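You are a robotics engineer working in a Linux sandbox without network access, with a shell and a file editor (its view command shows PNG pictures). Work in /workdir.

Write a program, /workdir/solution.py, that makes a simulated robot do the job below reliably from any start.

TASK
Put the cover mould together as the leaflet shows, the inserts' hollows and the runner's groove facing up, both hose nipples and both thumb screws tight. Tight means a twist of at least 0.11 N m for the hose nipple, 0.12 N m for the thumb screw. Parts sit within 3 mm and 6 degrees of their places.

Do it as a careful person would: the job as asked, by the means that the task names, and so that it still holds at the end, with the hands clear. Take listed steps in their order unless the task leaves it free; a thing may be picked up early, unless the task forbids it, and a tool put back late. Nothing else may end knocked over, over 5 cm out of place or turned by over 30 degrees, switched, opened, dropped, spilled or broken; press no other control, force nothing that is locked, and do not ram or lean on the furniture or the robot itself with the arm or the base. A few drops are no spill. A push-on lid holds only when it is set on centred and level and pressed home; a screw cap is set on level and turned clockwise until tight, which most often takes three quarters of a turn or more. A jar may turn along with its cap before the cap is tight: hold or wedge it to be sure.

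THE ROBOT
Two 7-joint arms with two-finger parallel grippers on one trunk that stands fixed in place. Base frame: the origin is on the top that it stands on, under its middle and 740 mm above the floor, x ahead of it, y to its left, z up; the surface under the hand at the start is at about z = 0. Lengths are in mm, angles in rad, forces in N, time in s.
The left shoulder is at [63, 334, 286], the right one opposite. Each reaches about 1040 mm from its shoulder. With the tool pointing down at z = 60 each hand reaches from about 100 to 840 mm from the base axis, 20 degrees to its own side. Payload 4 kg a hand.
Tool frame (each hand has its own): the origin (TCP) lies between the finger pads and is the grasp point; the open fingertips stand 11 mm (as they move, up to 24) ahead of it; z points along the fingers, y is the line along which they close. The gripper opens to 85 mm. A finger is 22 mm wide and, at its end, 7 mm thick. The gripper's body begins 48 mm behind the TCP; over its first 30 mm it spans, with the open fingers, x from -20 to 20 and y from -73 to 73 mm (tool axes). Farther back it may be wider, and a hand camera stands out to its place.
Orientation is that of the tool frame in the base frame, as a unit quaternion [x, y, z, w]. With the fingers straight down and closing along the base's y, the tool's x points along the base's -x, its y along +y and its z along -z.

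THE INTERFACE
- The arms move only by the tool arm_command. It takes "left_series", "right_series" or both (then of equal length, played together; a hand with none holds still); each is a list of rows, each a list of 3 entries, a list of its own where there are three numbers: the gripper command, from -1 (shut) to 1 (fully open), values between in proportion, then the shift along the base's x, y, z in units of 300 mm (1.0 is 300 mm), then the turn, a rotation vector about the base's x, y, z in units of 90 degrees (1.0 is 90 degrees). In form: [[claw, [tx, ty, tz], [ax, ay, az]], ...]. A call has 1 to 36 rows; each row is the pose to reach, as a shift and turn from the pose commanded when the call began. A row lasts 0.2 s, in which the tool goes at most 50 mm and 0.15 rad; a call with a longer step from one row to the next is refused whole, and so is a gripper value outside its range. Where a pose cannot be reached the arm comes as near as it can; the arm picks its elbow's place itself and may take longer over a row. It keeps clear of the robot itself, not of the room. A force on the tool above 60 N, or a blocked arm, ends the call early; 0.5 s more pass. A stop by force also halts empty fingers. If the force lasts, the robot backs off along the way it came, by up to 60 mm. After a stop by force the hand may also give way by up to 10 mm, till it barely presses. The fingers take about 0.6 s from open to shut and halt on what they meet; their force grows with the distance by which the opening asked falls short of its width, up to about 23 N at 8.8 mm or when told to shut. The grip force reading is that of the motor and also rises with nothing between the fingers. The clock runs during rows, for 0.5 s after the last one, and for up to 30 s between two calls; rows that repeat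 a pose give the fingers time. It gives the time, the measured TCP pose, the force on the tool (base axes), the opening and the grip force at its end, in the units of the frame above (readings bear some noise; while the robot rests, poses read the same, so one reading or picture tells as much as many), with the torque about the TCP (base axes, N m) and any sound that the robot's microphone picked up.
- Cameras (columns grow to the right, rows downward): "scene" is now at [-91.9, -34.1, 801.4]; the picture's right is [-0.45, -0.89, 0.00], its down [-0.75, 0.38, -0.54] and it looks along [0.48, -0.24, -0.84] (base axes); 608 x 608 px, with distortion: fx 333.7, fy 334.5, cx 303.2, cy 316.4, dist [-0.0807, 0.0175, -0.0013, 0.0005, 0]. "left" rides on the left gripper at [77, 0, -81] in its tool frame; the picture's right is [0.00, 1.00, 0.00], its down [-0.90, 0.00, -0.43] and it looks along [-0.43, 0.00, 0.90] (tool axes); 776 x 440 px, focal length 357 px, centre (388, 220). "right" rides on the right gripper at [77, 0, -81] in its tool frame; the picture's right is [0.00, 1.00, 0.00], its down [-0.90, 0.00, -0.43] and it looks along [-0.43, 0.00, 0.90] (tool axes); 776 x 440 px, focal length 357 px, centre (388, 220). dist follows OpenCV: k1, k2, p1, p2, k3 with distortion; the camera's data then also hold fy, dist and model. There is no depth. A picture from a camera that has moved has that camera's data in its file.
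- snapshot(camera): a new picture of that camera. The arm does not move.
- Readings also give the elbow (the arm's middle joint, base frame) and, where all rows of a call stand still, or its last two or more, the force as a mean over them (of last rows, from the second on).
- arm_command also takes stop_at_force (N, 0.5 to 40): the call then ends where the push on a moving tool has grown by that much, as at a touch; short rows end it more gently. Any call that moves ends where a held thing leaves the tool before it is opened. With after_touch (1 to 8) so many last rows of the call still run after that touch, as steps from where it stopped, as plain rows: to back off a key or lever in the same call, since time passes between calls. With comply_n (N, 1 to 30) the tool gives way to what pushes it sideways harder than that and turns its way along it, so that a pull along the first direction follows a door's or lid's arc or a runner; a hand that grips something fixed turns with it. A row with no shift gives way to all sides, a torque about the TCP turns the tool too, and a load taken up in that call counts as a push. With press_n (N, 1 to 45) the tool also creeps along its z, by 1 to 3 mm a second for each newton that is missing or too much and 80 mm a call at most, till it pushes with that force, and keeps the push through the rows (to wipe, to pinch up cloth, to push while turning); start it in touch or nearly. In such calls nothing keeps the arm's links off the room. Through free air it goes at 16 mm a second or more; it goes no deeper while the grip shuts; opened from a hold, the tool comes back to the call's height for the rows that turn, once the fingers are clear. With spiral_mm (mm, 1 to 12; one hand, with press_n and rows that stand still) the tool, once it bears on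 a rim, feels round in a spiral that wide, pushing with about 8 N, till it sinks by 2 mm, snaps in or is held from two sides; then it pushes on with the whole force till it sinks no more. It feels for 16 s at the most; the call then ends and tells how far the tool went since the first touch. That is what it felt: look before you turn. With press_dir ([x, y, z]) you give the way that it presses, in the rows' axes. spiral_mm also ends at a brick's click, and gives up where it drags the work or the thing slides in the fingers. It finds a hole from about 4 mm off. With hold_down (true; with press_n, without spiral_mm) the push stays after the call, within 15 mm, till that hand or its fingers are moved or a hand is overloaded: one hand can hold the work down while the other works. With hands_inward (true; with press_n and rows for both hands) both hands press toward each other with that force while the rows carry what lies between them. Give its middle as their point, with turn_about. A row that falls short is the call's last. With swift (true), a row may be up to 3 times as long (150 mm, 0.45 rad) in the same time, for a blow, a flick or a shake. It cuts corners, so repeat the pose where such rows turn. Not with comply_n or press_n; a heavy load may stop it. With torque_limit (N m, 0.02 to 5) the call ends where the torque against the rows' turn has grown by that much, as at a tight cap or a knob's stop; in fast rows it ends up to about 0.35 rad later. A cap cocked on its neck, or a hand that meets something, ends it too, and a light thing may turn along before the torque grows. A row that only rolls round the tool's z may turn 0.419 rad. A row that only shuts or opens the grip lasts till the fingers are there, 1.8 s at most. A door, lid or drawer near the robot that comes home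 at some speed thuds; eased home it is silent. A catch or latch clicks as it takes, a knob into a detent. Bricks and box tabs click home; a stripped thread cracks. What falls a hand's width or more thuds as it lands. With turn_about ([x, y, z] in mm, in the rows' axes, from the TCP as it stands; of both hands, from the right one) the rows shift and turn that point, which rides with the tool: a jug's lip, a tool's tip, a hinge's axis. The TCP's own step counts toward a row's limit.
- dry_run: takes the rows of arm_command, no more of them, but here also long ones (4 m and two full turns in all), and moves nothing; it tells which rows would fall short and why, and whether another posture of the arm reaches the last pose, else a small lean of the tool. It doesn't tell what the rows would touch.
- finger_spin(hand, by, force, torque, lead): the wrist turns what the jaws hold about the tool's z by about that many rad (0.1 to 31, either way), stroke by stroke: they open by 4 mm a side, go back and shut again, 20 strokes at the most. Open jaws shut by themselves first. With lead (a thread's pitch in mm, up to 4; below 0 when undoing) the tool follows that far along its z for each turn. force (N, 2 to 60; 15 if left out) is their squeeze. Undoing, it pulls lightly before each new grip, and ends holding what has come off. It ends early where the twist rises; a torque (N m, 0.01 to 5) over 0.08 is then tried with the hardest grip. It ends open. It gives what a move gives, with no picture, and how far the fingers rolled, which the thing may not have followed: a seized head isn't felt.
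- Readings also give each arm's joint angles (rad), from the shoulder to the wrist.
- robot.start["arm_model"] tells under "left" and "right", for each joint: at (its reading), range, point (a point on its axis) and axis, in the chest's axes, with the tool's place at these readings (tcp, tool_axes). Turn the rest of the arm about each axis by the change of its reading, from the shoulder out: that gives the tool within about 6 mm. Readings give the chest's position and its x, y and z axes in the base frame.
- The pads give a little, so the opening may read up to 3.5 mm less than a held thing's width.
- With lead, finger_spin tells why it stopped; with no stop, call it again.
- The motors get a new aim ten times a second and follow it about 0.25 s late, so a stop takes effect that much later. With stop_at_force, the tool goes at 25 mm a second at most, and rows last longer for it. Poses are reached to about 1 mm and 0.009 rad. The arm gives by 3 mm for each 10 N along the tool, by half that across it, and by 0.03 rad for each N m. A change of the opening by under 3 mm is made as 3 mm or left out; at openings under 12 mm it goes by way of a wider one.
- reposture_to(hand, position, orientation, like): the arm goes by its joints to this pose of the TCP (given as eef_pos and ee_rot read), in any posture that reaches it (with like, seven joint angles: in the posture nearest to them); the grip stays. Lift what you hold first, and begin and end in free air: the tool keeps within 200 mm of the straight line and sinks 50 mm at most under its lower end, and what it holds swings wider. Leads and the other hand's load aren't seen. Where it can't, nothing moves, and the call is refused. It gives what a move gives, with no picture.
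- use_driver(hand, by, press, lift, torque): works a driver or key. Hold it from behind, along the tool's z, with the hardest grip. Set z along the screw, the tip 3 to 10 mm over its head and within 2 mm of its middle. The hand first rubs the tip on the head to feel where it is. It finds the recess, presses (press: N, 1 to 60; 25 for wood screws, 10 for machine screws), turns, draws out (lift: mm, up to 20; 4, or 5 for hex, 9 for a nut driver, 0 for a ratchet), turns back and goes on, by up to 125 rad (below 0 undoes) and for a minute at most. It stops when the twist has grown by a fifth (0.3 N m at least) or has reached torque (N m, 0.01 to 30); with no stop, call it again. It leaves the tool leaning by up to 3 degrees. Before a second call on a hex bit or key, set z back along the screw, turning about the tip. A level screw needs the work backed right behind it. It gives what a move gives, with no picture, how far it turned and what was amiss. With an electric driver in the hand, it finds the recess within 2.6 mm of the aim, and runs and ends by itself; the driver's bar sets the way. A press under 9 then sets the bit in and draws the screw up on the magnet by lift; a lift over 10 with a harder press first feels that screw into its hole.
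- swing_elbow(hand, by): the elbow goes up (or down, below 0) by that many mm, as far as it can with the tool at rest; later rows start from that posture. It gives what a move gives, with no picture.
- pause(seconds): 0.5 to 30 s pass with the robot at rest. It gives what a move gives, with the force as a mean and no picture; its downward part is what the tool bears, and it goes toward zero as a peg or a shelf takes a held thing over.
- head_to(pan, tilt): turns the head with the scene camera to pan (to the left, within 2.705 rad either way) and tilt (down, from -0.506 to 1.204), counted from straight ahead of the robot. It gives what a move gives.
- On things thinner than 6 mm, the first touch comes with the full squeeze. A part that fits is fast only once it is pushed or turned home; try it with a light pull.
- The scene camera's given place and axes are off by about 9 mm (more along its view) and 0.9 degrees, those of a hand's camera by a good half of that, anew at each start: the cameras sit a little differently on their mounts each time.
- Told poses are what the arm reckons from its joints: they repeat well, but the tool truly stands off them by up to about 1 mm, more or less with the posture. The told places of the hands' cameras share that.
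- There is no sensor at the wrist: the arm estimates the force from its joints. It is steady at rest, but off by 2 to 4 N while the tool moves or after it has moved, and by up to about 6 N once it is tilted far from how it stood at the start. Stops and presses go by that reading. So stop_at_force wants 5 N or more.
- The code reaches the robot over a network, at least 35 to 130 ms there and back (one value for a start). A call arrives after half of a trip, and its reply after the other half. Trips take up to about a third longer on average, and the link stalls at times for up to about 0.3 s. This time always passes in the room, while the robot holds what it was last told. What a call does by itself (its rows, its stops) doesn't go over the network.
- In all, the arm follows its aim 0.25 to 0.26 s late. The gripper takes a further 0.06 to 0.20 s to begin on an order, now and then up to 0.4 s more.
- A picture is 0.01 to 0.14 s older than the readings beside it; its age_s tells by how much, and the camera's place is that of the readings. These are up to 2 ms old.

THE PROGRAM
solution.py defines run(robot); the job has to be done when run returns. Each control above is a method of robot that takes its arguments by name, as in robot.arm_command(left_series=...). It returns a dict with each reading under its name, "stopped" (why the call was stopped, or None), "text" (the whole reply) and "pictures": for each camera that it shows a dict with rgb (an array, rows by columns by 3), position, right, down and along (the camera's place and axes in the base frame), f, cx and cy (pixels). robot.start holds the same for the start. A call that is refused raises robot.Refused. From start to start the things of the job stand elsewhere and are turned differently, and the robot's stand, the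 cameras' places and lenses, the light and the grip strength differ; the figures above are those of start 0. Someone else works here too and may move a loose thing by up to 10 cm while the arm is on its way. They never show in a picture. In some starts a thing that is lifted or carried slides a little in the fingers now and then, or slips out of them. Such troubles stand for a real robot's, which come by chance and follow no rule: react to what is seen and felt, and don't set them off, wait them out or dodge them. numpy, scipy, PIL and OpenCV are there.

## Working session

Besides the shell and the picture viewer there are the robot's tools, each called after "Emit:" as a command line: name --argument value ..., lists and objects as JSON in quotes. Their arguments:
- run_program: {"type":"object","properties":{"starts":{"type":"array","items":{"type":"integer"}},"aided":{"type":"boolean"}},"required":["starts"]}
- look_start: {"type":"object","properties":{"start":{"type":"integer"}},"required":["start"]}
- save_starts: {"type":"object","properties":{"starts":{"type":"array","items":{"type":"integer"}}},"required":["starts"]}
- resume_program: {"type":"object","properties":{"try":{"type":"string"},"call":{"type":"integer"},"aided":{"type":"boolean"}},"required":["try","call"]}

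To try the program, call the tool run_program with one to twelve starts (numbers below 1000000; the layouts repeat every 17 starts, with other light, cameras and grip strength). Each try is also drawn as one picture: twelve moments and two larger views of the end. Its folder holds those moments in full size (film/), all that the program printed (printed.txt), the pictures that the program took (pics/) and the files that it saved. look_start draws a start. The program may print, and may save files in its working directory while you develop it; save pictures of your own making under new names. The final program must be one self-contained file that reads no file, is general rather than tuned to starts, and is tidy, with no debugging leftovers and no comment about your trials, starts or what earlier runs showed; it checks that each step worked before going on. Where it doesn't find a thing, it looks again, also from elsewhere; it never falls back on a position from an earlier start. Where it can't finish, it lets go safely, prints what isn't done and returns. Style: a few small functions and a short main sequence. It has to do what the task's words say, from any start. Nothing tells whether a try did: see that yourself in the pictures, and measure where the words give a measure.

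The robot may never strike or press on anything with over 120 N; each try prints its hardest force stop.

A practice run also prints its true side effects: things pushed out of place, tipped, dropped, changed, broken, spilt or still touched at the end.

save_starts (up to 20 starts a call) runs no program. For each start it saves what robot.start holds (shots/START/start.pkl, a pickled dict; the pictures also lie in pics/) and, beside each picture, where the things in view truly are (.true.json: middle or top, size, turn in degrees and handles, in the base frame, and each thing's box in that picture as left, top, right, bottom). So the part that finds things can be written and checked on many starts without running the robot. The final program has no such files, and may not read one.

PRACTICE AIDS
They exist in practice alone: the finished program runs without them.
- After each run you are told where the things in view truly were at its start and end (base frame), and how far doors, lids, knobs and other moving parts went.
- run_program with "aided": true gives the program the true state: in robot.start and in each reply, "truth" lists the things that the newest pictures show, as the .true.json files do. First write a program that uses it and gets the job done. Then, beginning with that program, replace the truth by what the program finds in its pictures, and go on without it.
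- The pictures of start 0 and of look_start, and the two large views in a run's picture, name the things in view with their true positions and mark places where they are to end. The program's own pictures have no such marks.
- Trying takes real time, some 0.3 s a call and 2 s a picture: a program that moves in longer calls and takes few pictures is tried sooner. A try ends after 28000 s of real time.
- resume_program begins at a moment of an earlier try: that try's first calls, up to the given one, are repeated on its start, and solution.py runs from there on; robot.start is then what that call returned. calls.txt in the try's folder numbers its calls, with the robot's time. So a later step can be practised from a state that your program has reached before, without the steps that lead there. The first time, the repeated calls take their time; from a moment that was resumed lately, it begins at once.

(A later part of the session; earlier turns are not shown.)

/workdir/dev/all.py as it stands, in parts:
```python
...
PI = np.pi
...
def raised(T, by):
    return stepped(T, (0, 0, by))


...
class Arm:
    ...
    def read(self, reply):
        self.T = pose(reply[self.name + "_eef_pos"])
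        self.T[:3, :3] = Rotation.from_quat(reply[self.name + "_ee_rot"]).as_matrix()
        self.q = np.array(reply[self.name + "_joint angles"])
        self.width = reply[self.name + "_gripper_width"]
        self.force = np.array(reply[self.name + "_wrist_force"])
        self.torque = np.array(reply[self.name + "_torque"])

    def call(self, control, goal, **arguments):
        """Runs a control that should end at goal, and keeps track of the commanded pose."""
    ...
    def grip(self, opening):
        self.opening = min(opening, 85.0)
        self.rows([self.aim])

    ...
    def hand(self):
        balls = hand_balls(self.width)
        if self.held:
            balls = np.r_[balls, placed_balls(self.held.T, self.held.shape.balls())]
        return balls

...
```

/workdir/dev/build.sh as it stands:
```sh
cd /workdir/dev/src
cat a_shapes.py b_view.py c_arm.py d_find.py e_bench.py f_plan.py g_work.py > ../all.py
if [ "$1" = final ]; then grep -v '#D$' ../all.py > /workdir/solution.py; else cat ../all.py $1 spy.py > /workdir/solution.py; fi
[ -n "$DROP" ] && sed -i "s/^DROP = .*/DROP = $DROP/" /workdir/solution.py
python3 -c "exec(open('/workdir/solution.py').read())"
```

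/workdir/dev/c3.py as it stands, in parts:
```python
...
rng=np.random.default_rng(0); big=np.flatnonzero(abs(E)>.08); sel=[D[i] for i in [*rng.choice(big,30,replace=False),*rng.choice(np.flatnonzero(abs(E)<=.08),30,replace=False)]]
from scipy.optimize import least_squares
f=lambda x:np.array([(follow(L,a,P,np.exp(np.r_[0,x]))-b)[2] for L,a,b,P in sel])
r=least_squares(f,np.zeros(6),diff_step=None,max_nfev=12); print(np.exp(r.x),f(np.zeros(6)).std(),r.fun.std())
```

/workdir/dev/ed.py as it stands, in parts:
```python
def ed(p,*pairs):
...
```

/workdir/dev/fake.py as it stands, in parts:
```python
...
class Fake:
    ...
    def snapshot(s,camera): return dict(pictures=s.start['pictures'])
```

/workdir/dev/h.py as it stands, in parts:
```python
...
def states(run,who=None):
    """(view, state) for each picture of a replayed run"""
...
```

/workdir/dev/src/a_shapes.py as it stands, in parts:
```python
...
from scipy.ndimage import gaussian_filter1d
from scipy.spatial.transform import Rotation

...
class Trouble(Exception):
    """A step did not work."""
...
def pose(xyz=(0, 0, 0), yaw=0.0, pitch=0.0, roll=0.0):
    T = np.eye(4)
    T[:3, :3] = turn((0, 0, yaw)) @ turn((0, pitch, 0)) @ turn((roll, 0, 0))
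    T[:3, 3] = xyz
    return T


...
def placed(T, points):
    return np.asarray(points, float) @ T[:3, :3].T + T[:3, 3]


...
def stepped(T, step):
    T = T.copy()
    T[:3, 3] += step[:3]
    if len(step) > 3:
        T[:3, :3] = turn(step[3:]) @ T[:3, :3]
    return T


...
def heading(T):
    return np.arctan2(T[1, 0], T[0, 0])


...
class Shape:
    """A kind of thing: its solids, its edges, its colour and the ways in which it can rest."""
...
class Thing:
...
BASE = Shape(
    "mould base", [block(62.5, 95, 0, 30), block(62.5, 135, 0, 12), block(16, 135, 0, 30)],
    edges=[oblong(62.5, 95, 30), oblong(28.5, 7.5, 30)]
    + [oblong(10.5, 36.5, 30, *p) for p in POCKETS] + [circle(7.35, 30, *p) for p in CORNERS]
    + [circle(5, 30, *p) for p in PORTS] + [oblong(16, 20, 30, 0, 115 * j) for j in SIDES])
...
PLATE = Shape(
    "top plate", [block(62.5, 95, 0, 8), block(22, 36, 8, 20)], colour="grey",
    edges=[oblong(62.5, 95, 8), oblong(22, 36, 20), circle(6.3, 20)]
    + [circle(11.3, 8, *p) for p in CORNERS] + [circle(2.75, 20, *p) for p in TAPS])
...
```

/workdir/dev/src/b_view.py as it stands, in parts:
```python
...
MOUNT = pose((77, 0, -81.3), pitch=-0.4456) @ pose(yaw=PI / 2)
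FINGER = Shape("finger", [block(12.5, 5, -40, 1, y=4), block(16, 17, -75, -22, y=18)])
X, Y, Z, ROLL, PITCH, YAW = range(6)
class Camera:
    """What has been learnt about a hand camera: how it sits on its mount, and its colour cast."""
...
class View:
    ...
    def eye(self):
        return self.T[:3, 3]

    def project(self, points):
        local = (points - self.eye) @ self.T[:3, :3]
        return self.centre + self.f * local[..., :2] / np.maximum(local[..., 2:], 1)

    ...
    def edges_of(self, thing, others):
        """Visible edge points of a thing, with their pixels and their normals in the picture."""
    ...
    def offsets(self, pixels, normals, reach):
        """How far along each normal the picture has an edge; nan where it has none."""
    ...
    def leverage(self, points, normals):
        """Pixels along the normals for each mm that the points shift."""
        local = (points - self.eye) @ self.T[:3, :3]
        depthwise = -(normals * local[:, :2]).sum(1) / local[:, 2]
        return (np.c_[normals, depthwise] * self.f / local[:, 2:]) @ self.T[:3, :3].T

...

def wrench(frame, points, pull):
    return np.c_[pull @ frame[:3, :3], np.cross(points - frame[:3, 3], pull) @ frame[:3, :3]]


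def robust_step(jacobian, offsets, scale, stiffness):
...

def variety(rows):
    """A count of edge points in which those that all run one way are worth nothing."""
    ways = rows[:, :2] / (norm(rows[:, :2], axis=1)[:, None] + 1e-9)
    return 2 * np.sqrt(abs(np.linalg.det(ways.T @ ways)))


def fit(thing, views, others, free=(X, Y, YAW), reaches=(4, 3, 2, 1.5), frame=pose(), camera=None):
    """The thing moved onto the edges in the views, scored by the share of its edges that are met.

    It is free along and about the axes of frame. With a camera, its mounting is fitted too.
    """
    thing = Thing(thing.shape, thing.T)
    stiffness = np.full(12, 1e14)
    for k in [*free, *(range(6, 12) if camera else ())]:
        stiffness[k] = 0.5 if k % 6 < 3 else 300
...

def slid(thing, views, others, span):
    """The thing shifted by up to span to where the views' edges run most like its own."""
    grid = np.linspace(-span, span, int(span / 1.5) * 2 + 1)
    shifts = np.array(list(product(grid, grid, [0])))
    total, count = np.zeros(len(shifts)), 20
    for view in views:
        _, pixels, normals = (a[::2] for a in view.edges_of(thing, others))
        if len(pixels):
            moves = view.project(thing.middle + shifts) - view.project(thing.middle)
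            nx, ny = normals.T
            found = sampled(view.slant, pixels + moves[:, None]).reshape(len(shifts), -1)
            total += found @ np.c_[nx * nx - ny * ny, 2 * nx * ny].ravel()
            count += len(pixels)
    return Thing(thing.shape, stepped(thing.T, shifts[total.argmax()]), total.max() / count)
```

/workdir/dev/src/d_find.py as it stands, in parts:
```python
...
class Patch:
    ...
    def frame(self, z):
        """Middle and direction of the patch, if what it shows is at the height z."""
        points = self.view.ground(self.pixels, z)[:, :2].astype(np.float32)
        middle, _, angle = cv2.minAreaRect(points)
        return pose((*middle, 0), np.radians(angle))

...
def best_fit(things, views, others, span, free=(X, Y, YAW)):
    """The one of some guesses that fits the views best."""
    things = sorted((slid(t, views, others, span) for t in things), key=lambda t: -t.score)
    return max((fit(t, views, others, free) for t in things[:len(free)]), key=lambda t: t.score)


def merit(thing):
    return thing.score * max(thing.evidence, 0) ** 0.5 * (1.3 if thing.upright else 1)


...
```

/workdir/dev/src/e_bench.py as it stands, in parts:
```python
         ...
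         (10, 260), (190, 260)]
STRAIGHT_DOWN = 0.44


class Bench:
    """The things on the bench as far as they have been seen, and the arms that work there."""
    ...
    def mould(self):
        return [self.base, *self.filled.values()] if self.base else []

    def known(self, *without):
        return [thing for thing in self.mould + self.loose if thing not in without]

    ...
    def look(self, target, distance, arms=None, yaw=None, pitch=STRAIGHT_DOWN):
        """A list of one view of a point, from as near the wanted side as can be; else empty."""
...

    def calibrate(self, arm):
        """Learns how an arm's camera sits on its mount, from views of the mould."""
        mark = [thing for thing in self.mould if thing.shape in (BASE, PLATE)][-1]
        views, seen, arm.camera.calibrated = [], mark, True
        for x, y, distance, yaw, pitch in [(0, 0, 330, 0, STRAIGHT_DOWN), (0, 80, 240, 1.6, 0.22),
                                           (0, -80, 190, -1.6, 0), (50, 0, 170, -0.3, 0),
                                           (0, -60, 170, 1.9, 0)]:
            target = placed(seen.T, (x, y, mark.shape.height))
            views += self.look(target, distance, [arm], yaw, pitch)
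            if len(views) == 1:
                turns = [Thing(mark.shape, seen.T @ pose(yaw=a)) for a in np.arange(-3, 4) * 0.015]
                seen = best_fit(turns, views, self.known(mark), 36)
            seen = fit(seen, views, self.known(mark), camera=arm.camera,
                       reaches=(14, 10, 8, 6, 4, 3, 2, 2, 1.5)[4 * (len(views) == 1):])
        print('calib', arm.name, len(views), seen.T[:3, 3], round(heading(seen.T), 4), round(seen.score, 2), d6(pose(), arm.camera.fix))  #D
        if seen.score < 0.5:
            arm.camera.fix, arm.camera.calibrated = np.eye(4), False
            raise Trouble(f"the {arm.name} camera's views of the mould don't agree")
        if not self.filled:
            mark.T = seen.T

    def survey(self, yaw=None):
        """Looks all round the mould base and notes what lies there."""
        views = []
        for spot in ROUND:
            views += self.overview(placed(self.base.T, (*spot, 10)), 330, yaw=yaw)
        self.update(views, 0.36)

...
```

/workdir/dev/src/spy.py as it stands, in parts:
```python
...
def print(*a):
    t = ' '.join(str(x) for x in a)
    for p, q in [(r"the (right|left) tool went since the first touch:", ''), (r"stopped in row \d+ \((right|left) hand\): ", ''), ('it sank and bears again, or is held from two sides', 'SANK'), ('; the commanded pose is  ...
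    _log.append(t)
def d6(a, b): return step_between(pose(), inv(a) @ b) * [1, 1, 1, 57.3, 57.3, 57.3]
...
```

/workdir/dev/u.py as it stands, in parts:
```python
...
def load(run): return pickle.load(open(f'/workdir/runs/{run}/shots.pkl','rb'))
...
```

```bash
cd /workdir/dev; cp -r src src_v3; cat ed.py; python - <<'E'
from ed import ed
ed('a_shapes.py','from scipy.spatial','from scipy.optimize import least_squares\nfrom scipy.spatial')
ed('b_view.py',('def wrench(','def variety('),'''def robust_step(jacobian, offsets, scale, free):
    step, stiffness = np.zeros(6), [(0.5 if k < 3 else 300) if k in free else 1e14 for k in range(6)]
    for _ in range(4):
        weights = 1 / (1 + ((offsets - jacobian @ step) / scale) ** 2) ** 2
        weighted = jacobian.T * weights
        step = np.linalg.solve(weighted @ jacobian + np.diag(stiffness), weighted @ offsets)
    return step


''',('def fit(','def slid('),'''def fit(thing, views, others, free=(X, Y, YAW), reaches=(4, 3, 2, 1.5), frame=pose()):
    """The thing moved onto the edges in the views, along and about some axes of a frame."""
    thing, axes = Thing(thing.shape, thing.T), frame[:3, :3]
    for reach in reaches:
        rows, pivot = [], stepped(frame, thing.middle - frame[:3, 3])
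        for view in views:
            points, pixels, normals = view.edges_of(thing, others)
            if len(points) > 12:
                pull = view.leverage(points, normals)
                rows.append(np.c_[pull @ axes, np.cross(points - thing.middle, pull) @ axes,
                                  view.offsets(pixels, normals, reach)])
        if not rows:
            return Thing(thing.shape, thing.T)
        rows = np.vstack(rows)
        met = rows[~np.isnan(rows[:, 6])]
        step = robust_step(met[:, :6], met[:, 6], reach / 2, free)
        thing.T = pivot @ stepped(pose(), step) @ inv(pivot) @ thing.T
        near = np.abs(met[:, 6] - met[:, :6] @ step) < 0.45 + 0.2 * norm(met[:, :3], axis=1)
        thing.sight = variety(rows) + 2
        thing.score = variety(met[near]) / thing.sight
    return thing


''')
ed('d_find.py','def merit(','''def align(mark, views, others, span):
    """Fits a camera's mounting and a thing's place so that the camera's views of it agree."""
    camera, sightings = views[0].camera, []
    starts = [Thing(mark.shape, mark.T @ pose((0, 0, i * span / 3), j * span / 1500))
              for i, j in product((-1, 0, 1), repeat=2)]
    for view in views:
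        seen = fit(best_fit(starts, [view], others, span, (X, Y, Z, YAW)), [view], others, range(6))
        if seen.score > 0.65:
            points, pixels, _ = view.edges_of(seen, others)
            sightings.append((view, placed(inv(seen.T), points), pixels))

    def moved(change):
        camera.fix = stepped(pose(), change[:6] * MOUNT_PLAY)
        return mark.T @ pose((*change[6:8], 0), change[8] / 100)

    def misses(change):
        T = moved(change)
        errors = [view.project(placed(T, points)) - pixels for view, points, pixels in sightings]
        return np.concatenate([change[:6], change[6:] / 30, *(error.ravel() for error in errors)])

    return fit(Thing(mark.shape, moved(least_squares(misses, np.zeros(9), loss="soft_l1").x)), views, others)


def merit(''')
ed('b_view.py','FINGER = Shape(','MOUNT_PLAY = np.array([4, 4, 6, 0.008, 0.008, 0.008])\nFINGER = Shape(')
ed('e_bench.py',('    def calibrate(','    def survey('),'''    def calibrate(self, arm):
        """Learns how an arm's camera sits on its mount, from views of the mould."""
        mark = [thing for thing in self.mould if thing.shape in (BASE, PLATE)][-1]
        views, seen = [], Thing(mark.shape, mark.T)
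        for x, y, distance, yaw, pitch in SIGHTS:
            views += self.look(placed(mark.T, (x, y, mark.shape.height)), distance, [arm], yaw, pitch)
        for span in (33, 6) if views else ():
            seen = align(seen, views, self.known(mark), span)
        print('calib', arm.name, len(views), seen.T[:3, 3], round(heading(seen.T), 4), round(seen.score, 2), d6(pose(), arm.camera.fix))  #D
        if seen.score < 0.65:
            arm.camera.fix, arm.camera.calibrated = np.eye(4), False
            raise Trouble(f"the {arm.name} camera's views of the mould don't agree")
        if not self.filled:
            mark.T = seen.T

''','STRAIGHT_DOWN = 0.44\n','''STRAIGHT_DOWN = 0.44
SIGHTS = [(0, 0, 330, 0, STRAIGHT_DOWN), (0, 80, 240, 1.6, 0.22), (0, -80, 190, -1.6, 0),
          (50, 0, 170, -0.3, 0), (0, -60, 170, 1.9, 0)]
''')
E
sh build.sh; cat > c5.py <<'E'
"""calibration offline: the views taken just before each 'calib' (fix changes / is still identity)"""
from h import *
import glob,os
for d in sorted(glob.glob('/workdir/runs/'+sys.argv[1])):
    if not os.path.exists(d+'/states.pkl'): continue
    run=d.split('/')[-1]; st=pickle.load(open(d+'/states.pkl','rb')); P=load(run); hand={p['n']:p['hand'] for p in P}; del P
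    logs=[l.split() for l in open(d+'/log.txt') if l.startswith('calib')]
    for h in('right','left'):
        l=next((l for l in logs if l[1]==h),None)
        if not l: continue
        ns=[n for n in st if hand.get(n)==h and st[n]['mould']][:int(l[2])]
        VS=list(states(run,ns)); cam=Camera(); V=[v for v,s in VS]; s=VS[0][1]
        for v in V: v.camera=cam
        mark=[t for t in s.mould if t.shape in(BASE,PLATE)][-1]; o=[t for t in s.mould+s.loose if t is not mark]; t0=time.time(); seen=mark; sc=[]
        for span in(33,6): seen=align(seen,V,o,span); sc.append(round(seen.score,2))
        print(run,h,mark.shape.name[:3],np.array(sc),seen.T[:2,3],'%.4f'%heading(seen.T),d6(pose(),cam.fix),'%.0fs'%(time.time()-t0),'\n      was',' '.join(l[2:]),flush=True)
E
(OMP_NUM_THREADS=1 python -u c5.py '01*' > o1 2>&1 &); sed -n '398,406p' /workdir/runs/013_start31/calls.txt | cut -c1-200; sleep 100; cat o1
```

```text
def ed(p,*pairs):
    p='/workdir/dev/src/'+p; s=open(p).read()
    for a,b in zip(pairs[::2],pairs[1::2]):
        if isinstance(a,tuple):
            i=s.index(a[0]); j=s.index(a[1],i) if a[1] else len(s); s=s[:i]+b+s[j:]
        else:
            assert a in s,a; s=s.replace(a,b)
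    open(p,'w').write(s)
398 1078.5 s arm_command
399 1078.5 s snapshot
400 1083.0 s arm_command
401 1083.0 s snapshot
402 1085.8 s arm_command
403 1148.9 s finger_spin
404 1150.2 s arm_command
405 1151.3 s arm_command
406 1151.4 s snapshot
011_start10 right mou [0.96 0.96] [299.08 -20.  ] -0.0024 [ 0.69  2.02 -7.7  -0.04  0.33  0.31] 2s 
      was 5 [299.07 -19.99 0 ] -0.0025 0.95 [ 0.69 1.98 -7.77 -0.05 0.33 0.32]
011_start10 left mou [0.92 0.92] [298.59 -19.59] 0.0013 [ 2.13 -2.45  1.93 -0.34 -0.12  0.08] 3s 
      was 5 [298.59 -19.61 0 ] 0.0011 0.93 [ 2.11 -2.42 1.95 -0.33 -0.12 0.08]
011_start20 right mou [0.97 0.97] [ 200.71 -470.11] 0.0004 [ 4.12 -2.5  -4.15  0.16 -0.07 -0.56] 2s 
      was 5 [ 200.72 -470.11 0 ] 0.0003 0.97 [ 4.08 -2.43 -4.22 0.17 -0.06 -0.56]
011_start20 left mou [0.8 0.8] [ 199.06 -469.64] -0.0007 [ 2.17 -2.54 -2.08 -0.48  0.28 -0.04] 3s 
      was 5 [ 199.11 -469.72 0 ] -0.0014 0.81 [ 2.02 -2.69 -2.17 -0.51 0.28 0.05]
011_start21 right mou [0.95 0.95] [ 249.12 -519.8 ] -0.0037 [ 6.5  -2.18 -1.93 -0.05 -0.63  0.16] 2s 
      was 5 [ 249.14 -519.84 0 ] -0.0041 0.94 [ 6.39 -2.01 -1.97 0 -0.61 0.18]
011_start21 left mou [0.89 0.89] [ 249.98 -519.78] 0.0014 [-0.29 -0.31  1.93  0.3  -0.21 -0.05] 3s 
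      was 5 [ 249.83 -519.63 0 ] 0.0014 0.89 [-0.01 -0.11 1.92 0.32 -0.23 -0.07]
011_start22 right mou [0.91 0.91] [ 299.7  -120.33] 0.0010 [-2.38  1.94 -3.38 -0.46 -0.08 -0.26] 2s 
      was 5 [ 299.71 -120.34 0 ] 0.0004 0.91 [-2.51 1.97 -3.52 -0.46 -0.07 -0.22]
011_start22 left mou [0.79 0.79] [ 299.26 -120.3 ] -0.0015 [ 0.38 -4.49 -0.6  -0.28  0.39  0.1 ] 3s 
      was 5 [ 299.25 -120.29 0 ] -0.0016 0.79 [ 0.32 -4.33 -0.7 -0.23 0.41 0.11]
013_start26 right mou [0.87 0.88] [299.95 -20.16] 0.0003 [-1.93 -0.87  2.16  0.95 -0.11 -0.3 ] 2s 
      was 5 [299.96 -20.17 0 ] -0.0 0.88 [-1.98 -0.87 2.06 0.95 -0.1 -0.28]
013_start26 left mou [0.9  0.91] [299.35 -19.97] 0.0028 [-4.46 -1.43 -4.9   0.68 -0.25  0.  ] 3s 
      was 5 [299.36 -19.98 0 ] 0.0029 0.9 [-4.52 -1.33 -5. 0.69 -0.24 -0.01]
013_start27 right mou [0.92 0.92] [300.32 -18.9 ] 0.0039 [ 0.7  -1.53 -3.94  0.31  0.33 -0.47] 2s 
      was 5 [300.29 -18.92 0 ] 0.0045 0.92 [ 0.73 -1.61 -4.03 0.3 0.33 -0.51]
013_start27 left mou [0.95 0.95] [298.79 -20.25] -0.0009 [ 5.3  -1.18  2.06  0.07 -0.08  0.07] 3s 
      was 5 [298.79 -20.28 0 ] -0.0011 0.95 [ 5.25 -1.03 2.04 0.11 -0.08 0.08]
013_start28 right mou [0.85 0.85] [299.6  -20.22] -0.0010 [-5.01  2.    0.6  -0.39 -0.1   0.39] 2s 
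      was 5 [299.61 -20.23 0 ] -0.0018 0.86 [-5.18 2.08 0.38 -0.39 -0.08 0.44]
013_start28 left mou [0.92 0.92] [300.21 -20.01] -0.0016 [-3.02 -1.39  1.4  -0.12 -0.13  0.23] 3s 
      was 5 [300.21 -20. 0 ] -0.0016 0.91 [-3.06 -1.35 1.34 -0.11 -0.12 0.24]
013_start29 right mou [0.94 0.94] [ 300.34 -220.23] 0.0018 [ 2.52  2.84 12.39 -0.17  0.25 -0.46] 2s 
      was 5 [ 301.65 -219.46 0 ] 0.2961 0.37 [ 11.67 -6.99 10.59 -1.75 0.08 -17.55]
013_start29 left mou [0.96 0.96] [ 299.44 -219.48] 0.0035 [ 2.13  0.52  0.68 -0.49 -0.63 -0.59] 2s 
      was 5 [ 299.45 -219.48 0 ] 0.0034 0.95 [ 2.16 0.58 0.64 -0.49 -0.64 -0.6 ]
013_start30 right mou [0.94 0.95] [300.14 -20.02] 0.0016 [ 1.57 -7.1  12.61 -0.88  0.08 -0.24] 2s 
      was 5 [300.16 -20.04 0 ] 0.0011 0.94 [ 1.53 -7.03 12.6 -0.87 0.08 -0.21]
013_start30 left mou [0.9 0.9] [299.61 -19.47] 0.0024 [-0.05  4.08  2.7  -0.29  0.93  0.43] 3s 
      was 5 [288.63 -25.57 0 ] 0.0495 0.42 [-9.59 -1.49 0.02 0.6 1.86 -2.09]
013_start31 right mou [0.96 0.96] [ 299.81 -219.78] 0.0003 [-2.79 -0.84  0.89  0.37 -0.01 -0.12] 2s 
      was 5 [ 299.81 -219.78 0 ] 0.0 0.96 [-2.8 -0.79 0.87 0.38 -0.01 -0.11]
013_start31 left mou [0.9 0.9] [ 300.2  -219.13] 0.0016 [-3.31  2.09 -2.65  0.16 -0.11 -0.32] 3s 
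      was 5 [ 300.19 -219.15 0 ] 0.0017 0.89 [-3.27 2.12 -2.73 0.17 -0.13 -0.33]
013_start32 right mou [0.96 0.96] [ 300.23 -320.12] -0.0011 [ 3.26 -0.45 13.21 -0.23  0.15 -0.41] 2s 
      was 5 [ 301.62 -319.36 0 ] 0.2921 0.37 [ 10.2 -9.02 11.31 -1.7 0.44 -17.32]
013_start32 left mou [0.89 0.89] [ 299.94 -320.21] 0.0005 [ 2.38 -3.29  5.56 -0.03 -0.06  0.22] 2s 
      was 5 [ 299.94 -320.22 0 ] 0.0008 0.88 [ 2.36 -3.29 5.54 -0.02 -0.06 0.2 ]
013_start33 right mou [0.95 0.95] [ 200.32 -119.42] 0.0008 [-0.92  2.77  3.72  0.45  0.86 -0.09] 2s 
      was 5 [ 200.32 -119.43 0 ] 0.0009 0.95 [-0.91 2.72 3.72 0.44 0.86 -0.1 ]
013_start33 left mou [0.89 0.89] [ 199.92 -119.94] 0.0001 [-3.89  2.11  7.1  -0.01 -0.05 -0.04] 3s 
      was 5 [ 196.12 -114.13 0 ] 0.0211 0.5 [ 0.38 -5.76 4.66 -0.77 0.31 -1.16]
```

```bash
cd /workdir/dev; cat > src/x4.py <<'E'

def run(robot):
    r0 = robot.start
    a = Arm.__new__(Arm); a.robot, a.name, a.held = robot, "right", None; a.read(r0); a.aim = a.T; a.opening = 30
    tool = a.aim
    for k in range(19):
        a.grip(0); t0 = a.torque[2]; f0 = a.force
        rows = [tool @ pose(yaw=x) for x in np.linspace(0, 2.1, 8)[1:]]
        r = a.rows(rows, torque_limit=0.2); t1 = a.torque[2]; got = heading(inv(tool) @ a.T); f1 = a.force
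        a.grip(28); t2 = a.torque[2]
        r2 = a.rows([tool @ pose(yaw=x) for x in np.linspace(got, 0, 18)[1:]])
        print(k, 'got %.2f tq %.3f %.3f %.3f back %.3f' % (got, t0, t1, t2, a.torque[2]), f0, f1, r['stopped'], a.q[[2, 6]], r2['t'])
    for tq in (0.2, 0.2, 0.14):
        r = a.call("finger_spin", tool, hand="right", by=2.1, force=15, torque=tq, lead=0.8)
        got = heading(inv(tool) @ a.T); print('spin', got, a.q[[2, 6]], a.torque, a.T[:3, 3])
        a.grip(28); a.rows([tool @ pose(yaw=x) for x in np.linspace(got % (2 * PI) if got < -1 else got, 0, 36)])
E
sh build.sh x4.py
cat > c6.py <<'E'
from h import *
import glob,os
rng=np.random.default_rng(1)
for d in sorted(glob.glob('/workdir/runs/01*')):
    if not os.path.exists(d+'/states.pkl'): continue
    run=d.split('/')[-1]; st=pickle.load(open(d+'/states.pkl','rb')); P=load(run); hand={p['n']:p['hand'] for p in P}; del P
    logs=[l.split() for l in open(d+'/log.txt') if l.startswith('calib')]
    for h in('right','left'):
        l=next((l for l in logs if l[1]==h),None)
        if not l: continue
        ns=[n for n in st if hand.get(n)==h and st[n]['mould']][:int(l[2])]
        VS=list(states(run,ns)); cam=Camera(); V=[v for v,s in VS]; s=VS[0][1]
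        for v in V: v.camera=cam
        mark=[t for t in s.mould if t.shape in(BASE,PLATE)][-1]; o=[t for t in s.mould+s.loose if t is not mark]
        true=align(mark,V,o,33); fix=cam.fix; out=[]
        for k in range(6):
            cam.fix=fix@stepped(pose(),rng.normal(0,1,6)*[6,6,11,.011,.011,.011]); a=align(true,V,o,33); b=align(a,V,o,33) if a.score<true.score-.03 else a; out.append('%.2f'%a.score+(b is not a)*('>%.2f'%b.score))
        print(run,h,'%.2f'%true.score,out,flush=True)
E
(OMP_NUM_THREADS=1 python -u c6.py > o1 2>&1 &)
```

```text
(no output)
```

Emit:
resume_program --try "013_start31" --call 402 --aided true

```text
start 31: the program ran to its end; ended at 1315 s after 85 calls; force stops 0; side effects: none; picture: runs/014_start31/film.png
truly, at the start (base frame, mm): runner bar middle [162.0, -161.0, 15.0], turned -147.0 degrees; cavity insert middle [232.0, 80.0, 15.0], turned -129.0 degrees; cavity insert middle [437.0, 19.0, 15.0], turned -120.0 degrees; cavity insert middle [556.0, 101.0, 15.0], turned 123.0 degrees; cavity insert middle [304.0, 157.0, 15.0], turned 20.0 degrees; guide pillar middle [310.0, -413.0, 34.0], turned -90.0 degrees; guide pillar middle [310.0, -463.0, 34.0], turned -90.0 degrees; guide pillar middle [310.0, -513.0, 34.0], turned -90.0 degrees; guide pillar middle [310.0, -563.0, 34.0], turned -90.0 degrees; top plate middle [460.0, -190.0, 10.0], turned -90.0 degrees; guide bush middle [455.0, -531.0, 9.0], turned 53.0 degrees; guide bush middle [176.0, -234.0, 9.0], turned 173.0 degrees; guide bush middle [487.0, -434.0, 9.0], turned 55.0 degrees; sprue bush middle [528.0, -525.0, 15.0], turned 63.0 degrees; locating ring middle [406.0, -446.0, 5.0], turned -155.0 degrees; hose nipple middle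 [155.0, -319.0, 20.0], turned 176.0 degrees
truly, at the end (base frame, mm): cavity insert middle [281.0, -173.0, 27.0], turned 90.0 degrees; cavity insert middle [319.0, -173.0, 27.0], turned -90.0 degrees; cavity insert middle [319.0, -267.0, 27.0], turned 90.0 degrees; guide pillar middle [254.0, -297.0, 42.0], turned -53.0 degrees; guide pillar middle [255.0, -141.0, 42.0], turned -125.0 degrees; guide pillar middle [346.0, -142.0, 42.0], turned 142.0 degrees; top plate middle [300.0, -219.0, 52.0], turned -91.0 degrees; guide bush middle [255.0, -141.0, 51.0], turned -39.0 degrees; guide bush middle [346.0, -297.0, 51.0], turned -22.0 degrees; guide bush middle [347.0, -141.0, 51.0], turned 80.0 degrees; guide bush middle [254.0, -296.0, 51.0], turned 53.0 degrees; sprue bush middle [301.0, -219.0, 57.0], turned 122.0 degrees; locating ring middle [301.0, -218.0, 67.0], turned -91.0 degrees; hose nipple middle [300.0, -99.0, 43.0], turned 93.0 degrees; hose nipple middle [300.0, -341.0, 43.0], turned -22.0 degrees; thumb screw middle [378.0, -604.0, 15.0], turned -85.0 degrees
robot time 1314.7 calls 85 pictures 0 cpu 2 []
```

```bash
cd /workdir/dev; cut -c1-230 /workdir/runs/014_start31/log.txt; cat o1
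```

```text
0 got 2.10 tq 0.010 -0.040 -0.030 back -0.170 [-2.1 -2.4 -1.1] [-0.9 -1.6 0.7] None [-0.16 1.07] 1095.6
   #6 arm_command {'torque_limit': 0.2} 1.2s ['the torque grew by the amount asked']
1 got 0.42 tq -0.150 -0.070 -0.070 back -0.010 [-2.9 -1. -1.8] [-1.9 -1.5 1.1] the torque grew by the amount asked [-0.13 1.08] 1103.0
2 got 2.11 tq -0.020 0.050 0.040 back -0.040 [-1.5 -1.2 0.5] [-2.9 -4.3 1.6] None [-0.11 1.11] 1111.5
3 got 2.11 tq -0.030 -0.060 -0.090 back -0.050 [-1.3 -1.1 0.6] [-1.7 -3.8 0.3] None [-0.09 1.12] 1120.6
4 got 2.11 tq -0.030 -0.010 -0.020 back -0.070 [-3.2 -1.3 -0.4] [-2.2 -5. 0.3] None [-0.06 1.14] 1128.9
5 got 2.11 tq -0.050 -0.040 -0.060 back -0.100 [-2. -1. 0.1] [ 0.5 -2.7 -0.4] None [0.01 1.17] 1137.5
6 got 2.10 tq -0.100 -0.060 -0.080 back -0.040 [-2.5 -0.6 -0.6] [-2. -4. -0.1] None [0.03 1.19] 1146.0
7 got 2.10 tq -0.050 0.010 0.010 back -0.140 [-1.7 -1.8 -0.5] [-2.2 -2.6 0.9] None [0.05 1.22] 1155.3
8 got 2.10 tq -0.150 -0.060 -0.020 back -0.020 [-3.1 -1.7 0.8] [-1.8 -4.7 -1.2] None [0.1 1.23] 1164.6
9 got 2.10 tq -0.040 0.040 0.040 back 0.060 [-1.8 -0.4 -0.4] [-0.8 -1.5 0.3] None [0.12 1.25] 1173.9
10 got 2.10 tq 0.060 0.080 0.080 back -0.050 [-1.1 0 -0.3] [-2.3 -1.4 -1.4] None [0.14 1.26] 1182.6
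11 got 2.10 tq -0.060 0.010 -0.010 back -0.120 [-1.7 -0.9 0.1] [-0.9 -1.4 -2.5] None [0.16 1.27] 1193.4
   #50 arm_command {'torque_limit': 0.2} 3.3s ['the torque grew by the amount asked']
12 got 1.97 tq -0.140 0.040 0.050 back -0.050 [-2.1 -0.1 -0.8] [-1.5 -1.6 -0.6] the torque grew by the amount asked [0.2 1.31] 1202.8
13 got 2.10 tq -0.060 -0.030 -0.020 back 0.030 [-3. -1.2 0 ] [-2.6 -2.1 -0.5] None [0.2 1.31] 1211.5
14 got 2.10 tq 0.000 0.000 0.070 back -0.110 [-1.2 -4.1 0.3] [-1.1 -1.5 -0.4] None [0.24 1.33] 1221.5
   #62 arm_command {'torque_limit': 0.2} 3.9s ['the torque grew by the amount asked']
15 got 1.84 tq -0.120 0.040 0.060 back -0.070 [-2.3 -0.6 -0.4] [-2.6 -0.5 -0.3] the torque grew by the amount asked [0.27 1.34] 1231.6
   #66 arm_command {'torque_limit': 0.2} 2.7s ['the torque grew by the amount asked']
16 got 1.16 tq -0.090 0.000 0.040 back -0.050 [-1.8 -0.6 -0.4] [-1.5 -0.8 1. ] the torque grew by the amount asked [0.27 1.33] 1240.5
   #70 arm_command {'torque_limit': 0.2} 1.5s ['the torque grew by the amount asked']
17 got 0.48 tq -0.080 -0.010 0.030 back -0.060 [-3.1 -1.4 0.4] [-2.4 -2.4 1. ] the torque grew by the amount asked [0.3 1.37] 1248.2
   #74 arm_command {'torque_limit': 0.2} 3.3s ['the torque grew by the amount asked']
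18 got 1.60 tq -0.060 0.030 0.040 back -0.060 [-1.2 -1.7 -0.7] [-1.9 -0.9 -0.1] the torque grew by the amount asked [0.34 1.38] 1257.7
   #77 finger_spin  11.0s ['fingers rolled: 2.094', 'strokes: 2']
spin 2.100700963262545 [ 0.38 -0.67] [ 0.2 -0.34 -0.09] [ 300.9 -240.6 101.8]
   #80 finger_spin  10.9s ['fingers rolled: 2.094', 'strokes: 2']
spin 2.096876589990452 [ 0.18 -0.8 ] [ 0.29 -0.17 -0.02] [ 300.1 -240.1 101.6]
   #83 finger_spin  9.3s ['fingers rolled: 2.094', 'strokes: 2']
spin 2.1051024608566316 [ 0.18 -0.83] [ 0.14 -0.23 0 ] [ 300.7 -240. 102.1]
robot time 1314.7 calls 85 pictures 0 cpu 2
011_start10 right 0.96 ['0.89>0.96', '0.96', '0.96', '0.96', '0.96', '0.96']
011_start10 left 0.92 ['0.92', '0.92', '0.93', '0.92', '0.92', '0.70>0.92']
011_start20 right 0.97 ['0.97', '0.97', '0.97', '0.97', '0.96', '0.97']
011_start20 left 0.80 ['0.73>0.79', '0.77', '0.34>0.80', '0.80', '0.80', '0.79']
011_start21 right 0.95 ['0.95', '0.95', '0.39>0.95', '0.95', '0.95', '0.95']
011_start21 left 0.89 ['0.90', '0.90', '0.90', '0.89', '0.90', '0.89']
011_start22 right 0.91 ['0.91', '0.91', '0.91', '0.91', '0.91', '0.91']
011_start22 left 0.79 ['0.79', '0.79', '0.72>0.79', '0.16>0.79', '0.32>0.67', '0.79']
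013_start26 right 0.87 ['0.88', '0.88', '0.88', '0.88', '0.87', '0.88']
013_start26 left 0.90 ['0.91', '0.90', '0.88', '0.91', '0.91', '0.91']
013_start27 right 0.92 ['0.92', '0.92', '0.92', '0.92', '0.92', '0.92']
013_start27 left 0.95 ['0.95', '0.88>0.95', '0.32>0.95', '0.96', '0.95', '0.95']
013_start28 right 0.85 ['0.85', '0.85', '0.85', '0.85', '0.85', '0.85']
013_start28 left 0.92 ['0.92', '0.92', '0.92', '0.92', '0.92', '0.90']
013_start29 right 0.94 ['0.95', '0.94', '0.94', '0.56>0.95', '0.78>0.94', '0.94']
013_start29 left 0.96 ['0.96', '0.96', '0.96', '0.96', '0.96', '0.96']
013_start30 right 0.94 ['0.95', '0.95', '0.19>0.95', '0.95', '0.89>0.95', '0.95']
013_start30 left 0.90 ['0.89', '0.77>0.90', '0.89', '0.69>0.90', '0.90', '0.89']
013_start31 right 0.96 ['0.96', '0.96', '0.96', '0.96', '0.96', '0.96']
013_start31 left 0.90 ['0.89', '0.89', '0.56>0.90', '0.48>0.89', '0.90', '0.90']
013_start32 right 0.96 ['0.96', '0.96', '0.96', '0.96', '0.96', '0.96']
013_start32 left 0.89 ['0.89', '0.69>0.89', '0.89', '0.89', '0.89', '0.89']
013_start33 right 0.95 ['0.88>0.95', '0.95', '0.95', '0.95', '0.95', '0.95']
013_start33 left 0.89 ['0.88', '0.89', '0.88', '0.87', '0.80>0.89', '0.20>0.89']
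```

```bash
cd /workdir/dev; python - <<'E'
import pickle,glob,os,numpy as np
for d in sorted(glob.glob('/workdir/runs/0*')):
    if not os.path.exists(d+'/calls.pkl'): continue
    C=pickle.load(open(d+'/calls.pkl','rb')); o=[]
    for h in('right','left'):
        f=[(r[h+'_gripper_force']) for n,c,k,r in C if h+'_series' in k and k[h+'_series'][-1][0]==-1 and 15<r[h+'_gripper_width']<24]
        o.append(round(float(np.median(f)),1) if f else None)
    print(d[14:],o,end='; ')
C=pickle.load(open('/workdir/runs/013_start31/calls.pkl','rb'))
print()
print([(r['fingers rolled'],r['strokes'],(r['stopped'] or '')[-8:-4]) for n,c,k,r in C if c=='finger_spin'])
print([r for n,c,k,r in C if c=='finger_spin'][7].keys())
E
tail -5 /workdir/runs/013_start31/log.txt | cut -c1-200; cat /workdir/runs/014_start31/printed.txt | tail -5
```

```text
011_start10 [21.8, 21.7]; 011_start20 [28.8, None]; 011_start21 [25.8, 26.1]; 011_start22 [36.8, 36.8]; 013_start26 [27.7, 27.9]; 013_start27 [25.6, 25.6]; 013_start28 [42.8, 42.7]; 013_start29 [None, None]; 013_start30 [39.9, None]; 013_start31 [22.9, 22.7]; 013_start32 [None, None]; 013_start33 [21.9, None]; 014_start31 [22.8, None]; 
[(16.808, 6, ''), (2.304, 4, 'sked'), (16.808, 6, ''), (2.042, 4, 'sked'), (16.808, 6, ''), (15.83, 7, ''), (14.835, 5, ''), (5.533, 4, '0.18'), (5.986, 4, 'sked'), (10.559, 7, '0.19'), (11.711, 6, ''), (9.687, 7, '0.15'), (6.72, 4, 'sked'), (6.72, 5, 'sked'), (14.835, 5, ''), (8.674, 5, 'sked'), (11.816, 6, '0.17'), (5.533, 4, '0.19'), (14.835, 5, ''), (9.128, 7, '0.16'), (5.411, 4, '0.16'), (5.986, 4, 'sked'), (5.986, 4, '0.17'), (5.986, 4, 'sked'), (11.1, 5, ''), (6.231, 5, 'sked'), (11.694, 6, ''), (6.231, 5, 'sked'), (16.808, 6, ''), (15.83, 7, ''), (14.835, 5, ''), (7.854, 4, '0.18'), (12.741, 6, ''),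 (12.113, 6, '0.17'), (12.881, 6, ''), (14.853, 7, ''), (14.835, 6, ''), (14.137, 8, '0.17'), (8.674, 5, '0.17'), (14.835, 5, ''), (14.835, 5, ''), (5.533, 4, '0.18'), (5.533, 4, '0.19'), (5.533, 4, '0.17'), (6.231, 5, 'sked'), (5.986, 4, '0.19'), (12.741, 6, ''), (10.681, 8, ''), (10.786, 9, ''), (5.969, 4, '0.18'), (5.62, 5, 'sked'), (10.315, 7, 'sked'), (9.564, 5, '0.19'), (6.283, 4, 'sked'), (10.681, 8, 'sked'), (6.423, 4, '0.18'), (14.835, 5, ''), (14.835, 5, ''), (8.674, 5, 'sked')]
dict_keys(['stopped', 't', 'left_eef_pos', 'left_ee_rot', 'left_wrist_force', 'left_mean force', 'left_torque', 'left_gripper_width', 'left_gripper_force', 'left_joint angles', 'left_elbow', 'right_eef_pos', 'right_ee_rot', 'right_wrist_force', 'right_mean force', 'right_torque', 'right_gripper_width', 'right_gripper_force', 'right_joint angles', 'right_elbow', 'chest position', 'chest axes', 'head pan, tilt', 'fingers rolled', 'strokes'])
  inspect sprue bush 1.0 0.87 196
  inspect locating ring 1.5 0.87 398
  inspect thumb screw 1.0 0.59 294
  inspect thumb screw 0.3 0.63 263
robot time 6143.0 calls 1358 pictures 404 cpu 237
robot time 1314.7 calls 85 pictures 0 cpu 2 []
```

```bash
cd /workdir/dev; cat > src/x4.py <<'E'

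def run(robot):
    r0 = robot.start
    a = Arm.__new__(Arm); a.robot, a.name, a.held = robot, "right", None; a.read(r0); a.aim = a.T; a.opening = 30
    tool = a.aim
    def tr():
        t = robot.snapshot(camera='right')['truth']; return len(t), [(u['name'][:3], u['centre'], u['yaw']) for u in t if u['name'] in ('thumb screw', 'top plate')]
    def back():
        got = heading(inv(tool) @ a.T); a.grip(28); a.rows([tool @ pose(yaw=x) for x in np.linspace(got % (2 * PI) if got < -1 else got, 0, 36)])
    for k in range(13):
        r = a.call("finger_spin", tool, hand="right", by=3.0, force=60, torque=0.2, lead=0.8)
        print('spin', heading(inv(tool) @ a.T), a.T[2, 3], tr() if k in (0, 1, 8, 9, 10, 11, 12) else ''); back()
    for tq in (0.1, 0.1, 0.13, 0.13, 0.16, 0.16):
        r = a.call("finger_spin", tool, hand="right", by=1.0, force=60, torque=tq, lead=0.8)
        print('spin', tq, heading(inv(tool) @ a.T)); back()
    for w, dz in ((0, 0), (28, 0), (0, -3), (0, 4)):
        out = []
        a.rows([raised(tool, dz)])
        for tq in (0.04, 0.06, 0.08, 0.1, 0.12, 0.14, 0.16, 0.18, 0.21):
            a.grip(28); T = a.aim; a.rows([T @ pose(yaw=0.04)]); a.grip(w); T = a.aim
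            r = a.rows([T @ pose(yaw=x) for x in np.linspace(0, 0.2, 9)[1:]], torque_limit=tq)
            out.append('%.2f:%s' % (tq, '%.2f' % heading(inv(T) @ a.T) if r['stopped'] else '-'))
        print('STAIR', w, dz, *out, tr()); back()
E
sh build.sh x4.py
```

```text
(no output)
```

Emit:
resume_program --try "013_start31" --call 402 --aided true

```text
start 31: the program ran to its end; ended at 1660 s after 224 calls; force stops 0; side effects: none; picture: runs/015_start31/film.png
truly, at the start (base frame, mm): runner bar middle [162.0, -161.0, 15.0], turned -147.0 degrees; cavity insert middle [232.0, 80.0, 15.0], turned -129.0 degrees; cavity insert middle [437.0, 19.0, 15.0], turned -120.0 degrees; cavity insert middle [556.0, 101.0, 15.0], turned 123.0 degrees; cavity insert middle [304.0, 157.0, 15.0], turned 20.0 degrees; guide pillar middle [310.0, -413.0, 34.0], turned -90.0 degrees; guide pillar middle [310.0, -463.0, 34.0], turned -90.0 degrees; guide pillar middle [310.0, -513.0, 34.0], turned -90.0 degrees; guide pillar middle [310.0, -563.0, 34.0], turned -90.0 degrees; top plate middle [460.0, -190.0, 10.0], turned -90.0 degrees; guide bush middle [455.0, -531.0, 9.0], turned 53.0 degrees; guide bush middle [176.0, -234.0, 9.0], turned 173.0 degrees; guide bush middle [487.0, -434.0, 9.0], turned 55.0 degrees; sprue bush middle [528.0, -525.0, 15.0], turned 63.0 degrees; locating ring middle [406.0, -446.0, 5.0], turned -155.0 degrees; hose nipple middle [155.0, -319.0, 20.0], turned 176.0 degrees
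truly, at the end (base frame, mm): guide pillar middle [254.0, -298.0, 42.0], turned -48.0 degrees; guide pillar middle [254.0, -142.0, 42.0], turned -90.0 degrees; guide pillar middle [346.0, -142.0, 42.0], turned 127.0 degrees; top plate middle [300.0, -219.0, 52.0], turned -90.0 degrees; guide bush middle [254.0, -141.0, 51.0], turned -11.0 degrees; guide bush middle [346.0, -297.0, 51.0], turned -22.0 degrees; guide bush middle [346.0, -141.0, 51.0], turned 90.0 degrees; guide bush middle [254.0, -297.0, 51.0], turned 56.0 degrees; sprue bush middle [300.0, -219.0, 57.0], turned 123.0 degrees; locating ring middle [300.0, -219.0, 67.0], turned -90.0 degrees; hose nipple middle [300.0, -99.0, 43.0], turned 93.0 degrees; hose nipple middle [300.0, -341.0, 43.0], turned -22.0 degrees; thumb screw middle [378.0, -604.0, 15.0], turned -85.0 degrees; thumb screw middle [300.0, -240.0, 73.0], turned -133.0 degrees; mould base middle [300.0, -220.0, 15.0], turned -90.0 degrees; leaflet middle [639.0, -220.0, 133.0], turned -90.0 degrees
robot time 1659.5 calls 224 pictures 11 cpu 2 []
```

```bash
cd /workdir/dev; cut -c1-230 /workdir/runs/015_start31/log.txt | grep -v 'the torque grew'
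```

```text
   #1 finger_spin  1095.0s ['fingers rolled: 3.002', 'strokes: 2']
spin 3.004408485780558 101.9 (16, [('top', [300.0, -219.0, 52.0], -90.0), ('thu', [378.0, -604.0, 15.0], -85.0), ('thu', [300.0, -240.0, 76.0], 92.0)])
   #5 finger_spin  9.2s ['fingers rolled: 3.002', 'strokes: 2']
spin 2.9972747777802073 101.7 (16, [('top', [300.0, -219.0, 52.0], -90.0), ('thu', [378.0, -604.0, 15.0], -85.0), ('thu', [299.0, -240.0, 76.0], -79.0)])
   #9 finger_spin  9.2s ['fingers rolled: 3.002', 'strokes: 2']
spin 3.004408485780558 102.1 
   #12 finger_spin  9.2s ['fingers rolled: 3.002', 'strokes: 2']
spin 3.002926251068185 101.7 
   #15 finger_spin  9.1s ['fingers rolled: 3.002', 'strokes: 2']
spin 2.9972748051683737 101.9 
   #18 finger_spin  9.2s ['fingers rolled: 3.002', 'strokes: 2']
spin 3.0000976295744506 101.9 
   #21 finger_spin  9.2s ['fingers rolled: 3.002', 'strokes: 2']
spin 3.002927067567257 101.6 
   #24 finger_spin  9.2s ['fingers rolled: 3.002', 'strokes: 2']
spin 2.9987617514487503 101.8 
   #27 finger_spin  9.2s ['fingers rolled: 3.002', 'strokes: 2']
spin 3.0001014745369985 101.6 (16, [('top', [300.0, -219.0, 52.0], -90.0), ('thu', [378.0, -604.0, 15.0], -85.0), ('thu', [300.0, -240.0, 73.0], 159.0)])
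   #31 finger_spin  9.2s ['fingers rolled: 3.002', 'strokes: 2']
spin 3.0001005473901214 101.6 (16, [('top', [300.0, -219.0, 52.0], -90.0), ('thu', [378.0, -604.0, 15.0], -85.0), ('thu', [300.0, -240.0, 73.0], -13.0)])
   #35 finger_spin  10.1s ['fingers rolled: 3.002', 'strokes: 2']
spin 2.9987561452647604 101.9 (16, [('top', [300.0, -219.0, 52.0], -90.0), ('thu', [378.0, -604.0, 15.0], -85.0), ('thu', [300.0, -240.0, 73.0], -121.0)])
   #39 finger_spin  12.8s ['fingers rolled: 3.002', 'strokes: 2']
spin 2.9987576347959486 100.9 (16, [('top', [300.0, -219.0, 52.0], -90.0), ('thu', [378.0, -604.0, 15.0], -85.0), ('thu', [300.0, -240.0, 73.0], -124.0)])
   #43 finger_spin  11.3s ['fingers rolled: 3.002', 'strokes: 2']
spin 3.0000915622137287 102.0 (16, [('top', [300.0, -219.0, 52.0], -90.0), ('thu', [378.0, -604.0, 15.0], -85.0), ('thu', [300.0, -240.0, 73.0], -126.0)])
   #47 finger_spin  12.4s ['fingers rolled: 0.035', 'strokes: 2', 'stopped: TWIST']
spin 0.1 0.04668975738279864
   #50 finger_spin  12.4s ['fingers rolled: 0.017', 'strokes: 2', 'stopped: TWIST']
spin 0.1 0.03821229279936668
   #53 finger_spin  12.1s ['fingers rolled: 0.035', 'strokes: 2', 'stopped: TWIST']
spin 0.13 0.08073940513204286
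   #56 finger_spin  12.4s ['fingers rolled: 0.035', 'strokes: 2', 'stopped: TWIST']
spin 0.13 0.046692608014179494
   #59 finger_spin  16.5s ['fingers rolled: 0.995', 'strokes: 2']
spin 0.16 1.1426889073258597
   #62 finger_spin  15.0s ['fingers rolled: 0.524', 'strokes: 2', 'stopped: TWIST']
spin 0.16 0.1317488625625598
STAIR 0 0 0.04:0.00 0.06:0.00 0.08:0.00 0.10:0.01 0.12:0.01 0.14:- 0.16:- 0.18:0.12 0.21:- (16, [('top', [300.0, -219.0, 52.0], -90.0), ('thu', [378.0, -604.0, 15.0], -85.0), ('thu', [300.0, -240.0, 73.0], -130.0)])
STAIR 28 0 0.04:0.03 0.06:- 0.08:0.20 0.10:- 0.12:- 0.14:- 0.16:- 0.18:- 0.21:- (16, [('top', [300.0, -219.0, 52.0], -90.0), ('thu', [378.0, -604.0, 15.0], -85.0), ('thu', [300.0, -240.0, 73.0], -130.0)])
STAIR 0 -3 0.04:0.01 0.06:0.02 0.08:0.03 0.10:0.00 0.12:0.02 0.14:0.12 0.16:0.05 0.18:- 0.21:- (16, [('top', [300.0, -219.0, 52.0], -91.0), ('thu', [378.0, -604.0, 15.0], -85.0), ('thu', [299.0, -240.0, 73.0], -132.0)])
STAIR 0 4 0.04:0.00 0.06:0.01 0.08:0.00 0.10:0.00 0.12:0.02 0.14:0.08 0.16:0.16 0.18:- 0.21:- (16, [('top', [300.0, -219.0, 52.0], -90.0), ('thu', [378.0, -604.0, 15.0], -85.0), ('thu', [300.0, -240.0, 73.0], -133.0)])
robot time 1659.5 calls 224 pictures 11 cpu 2
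```

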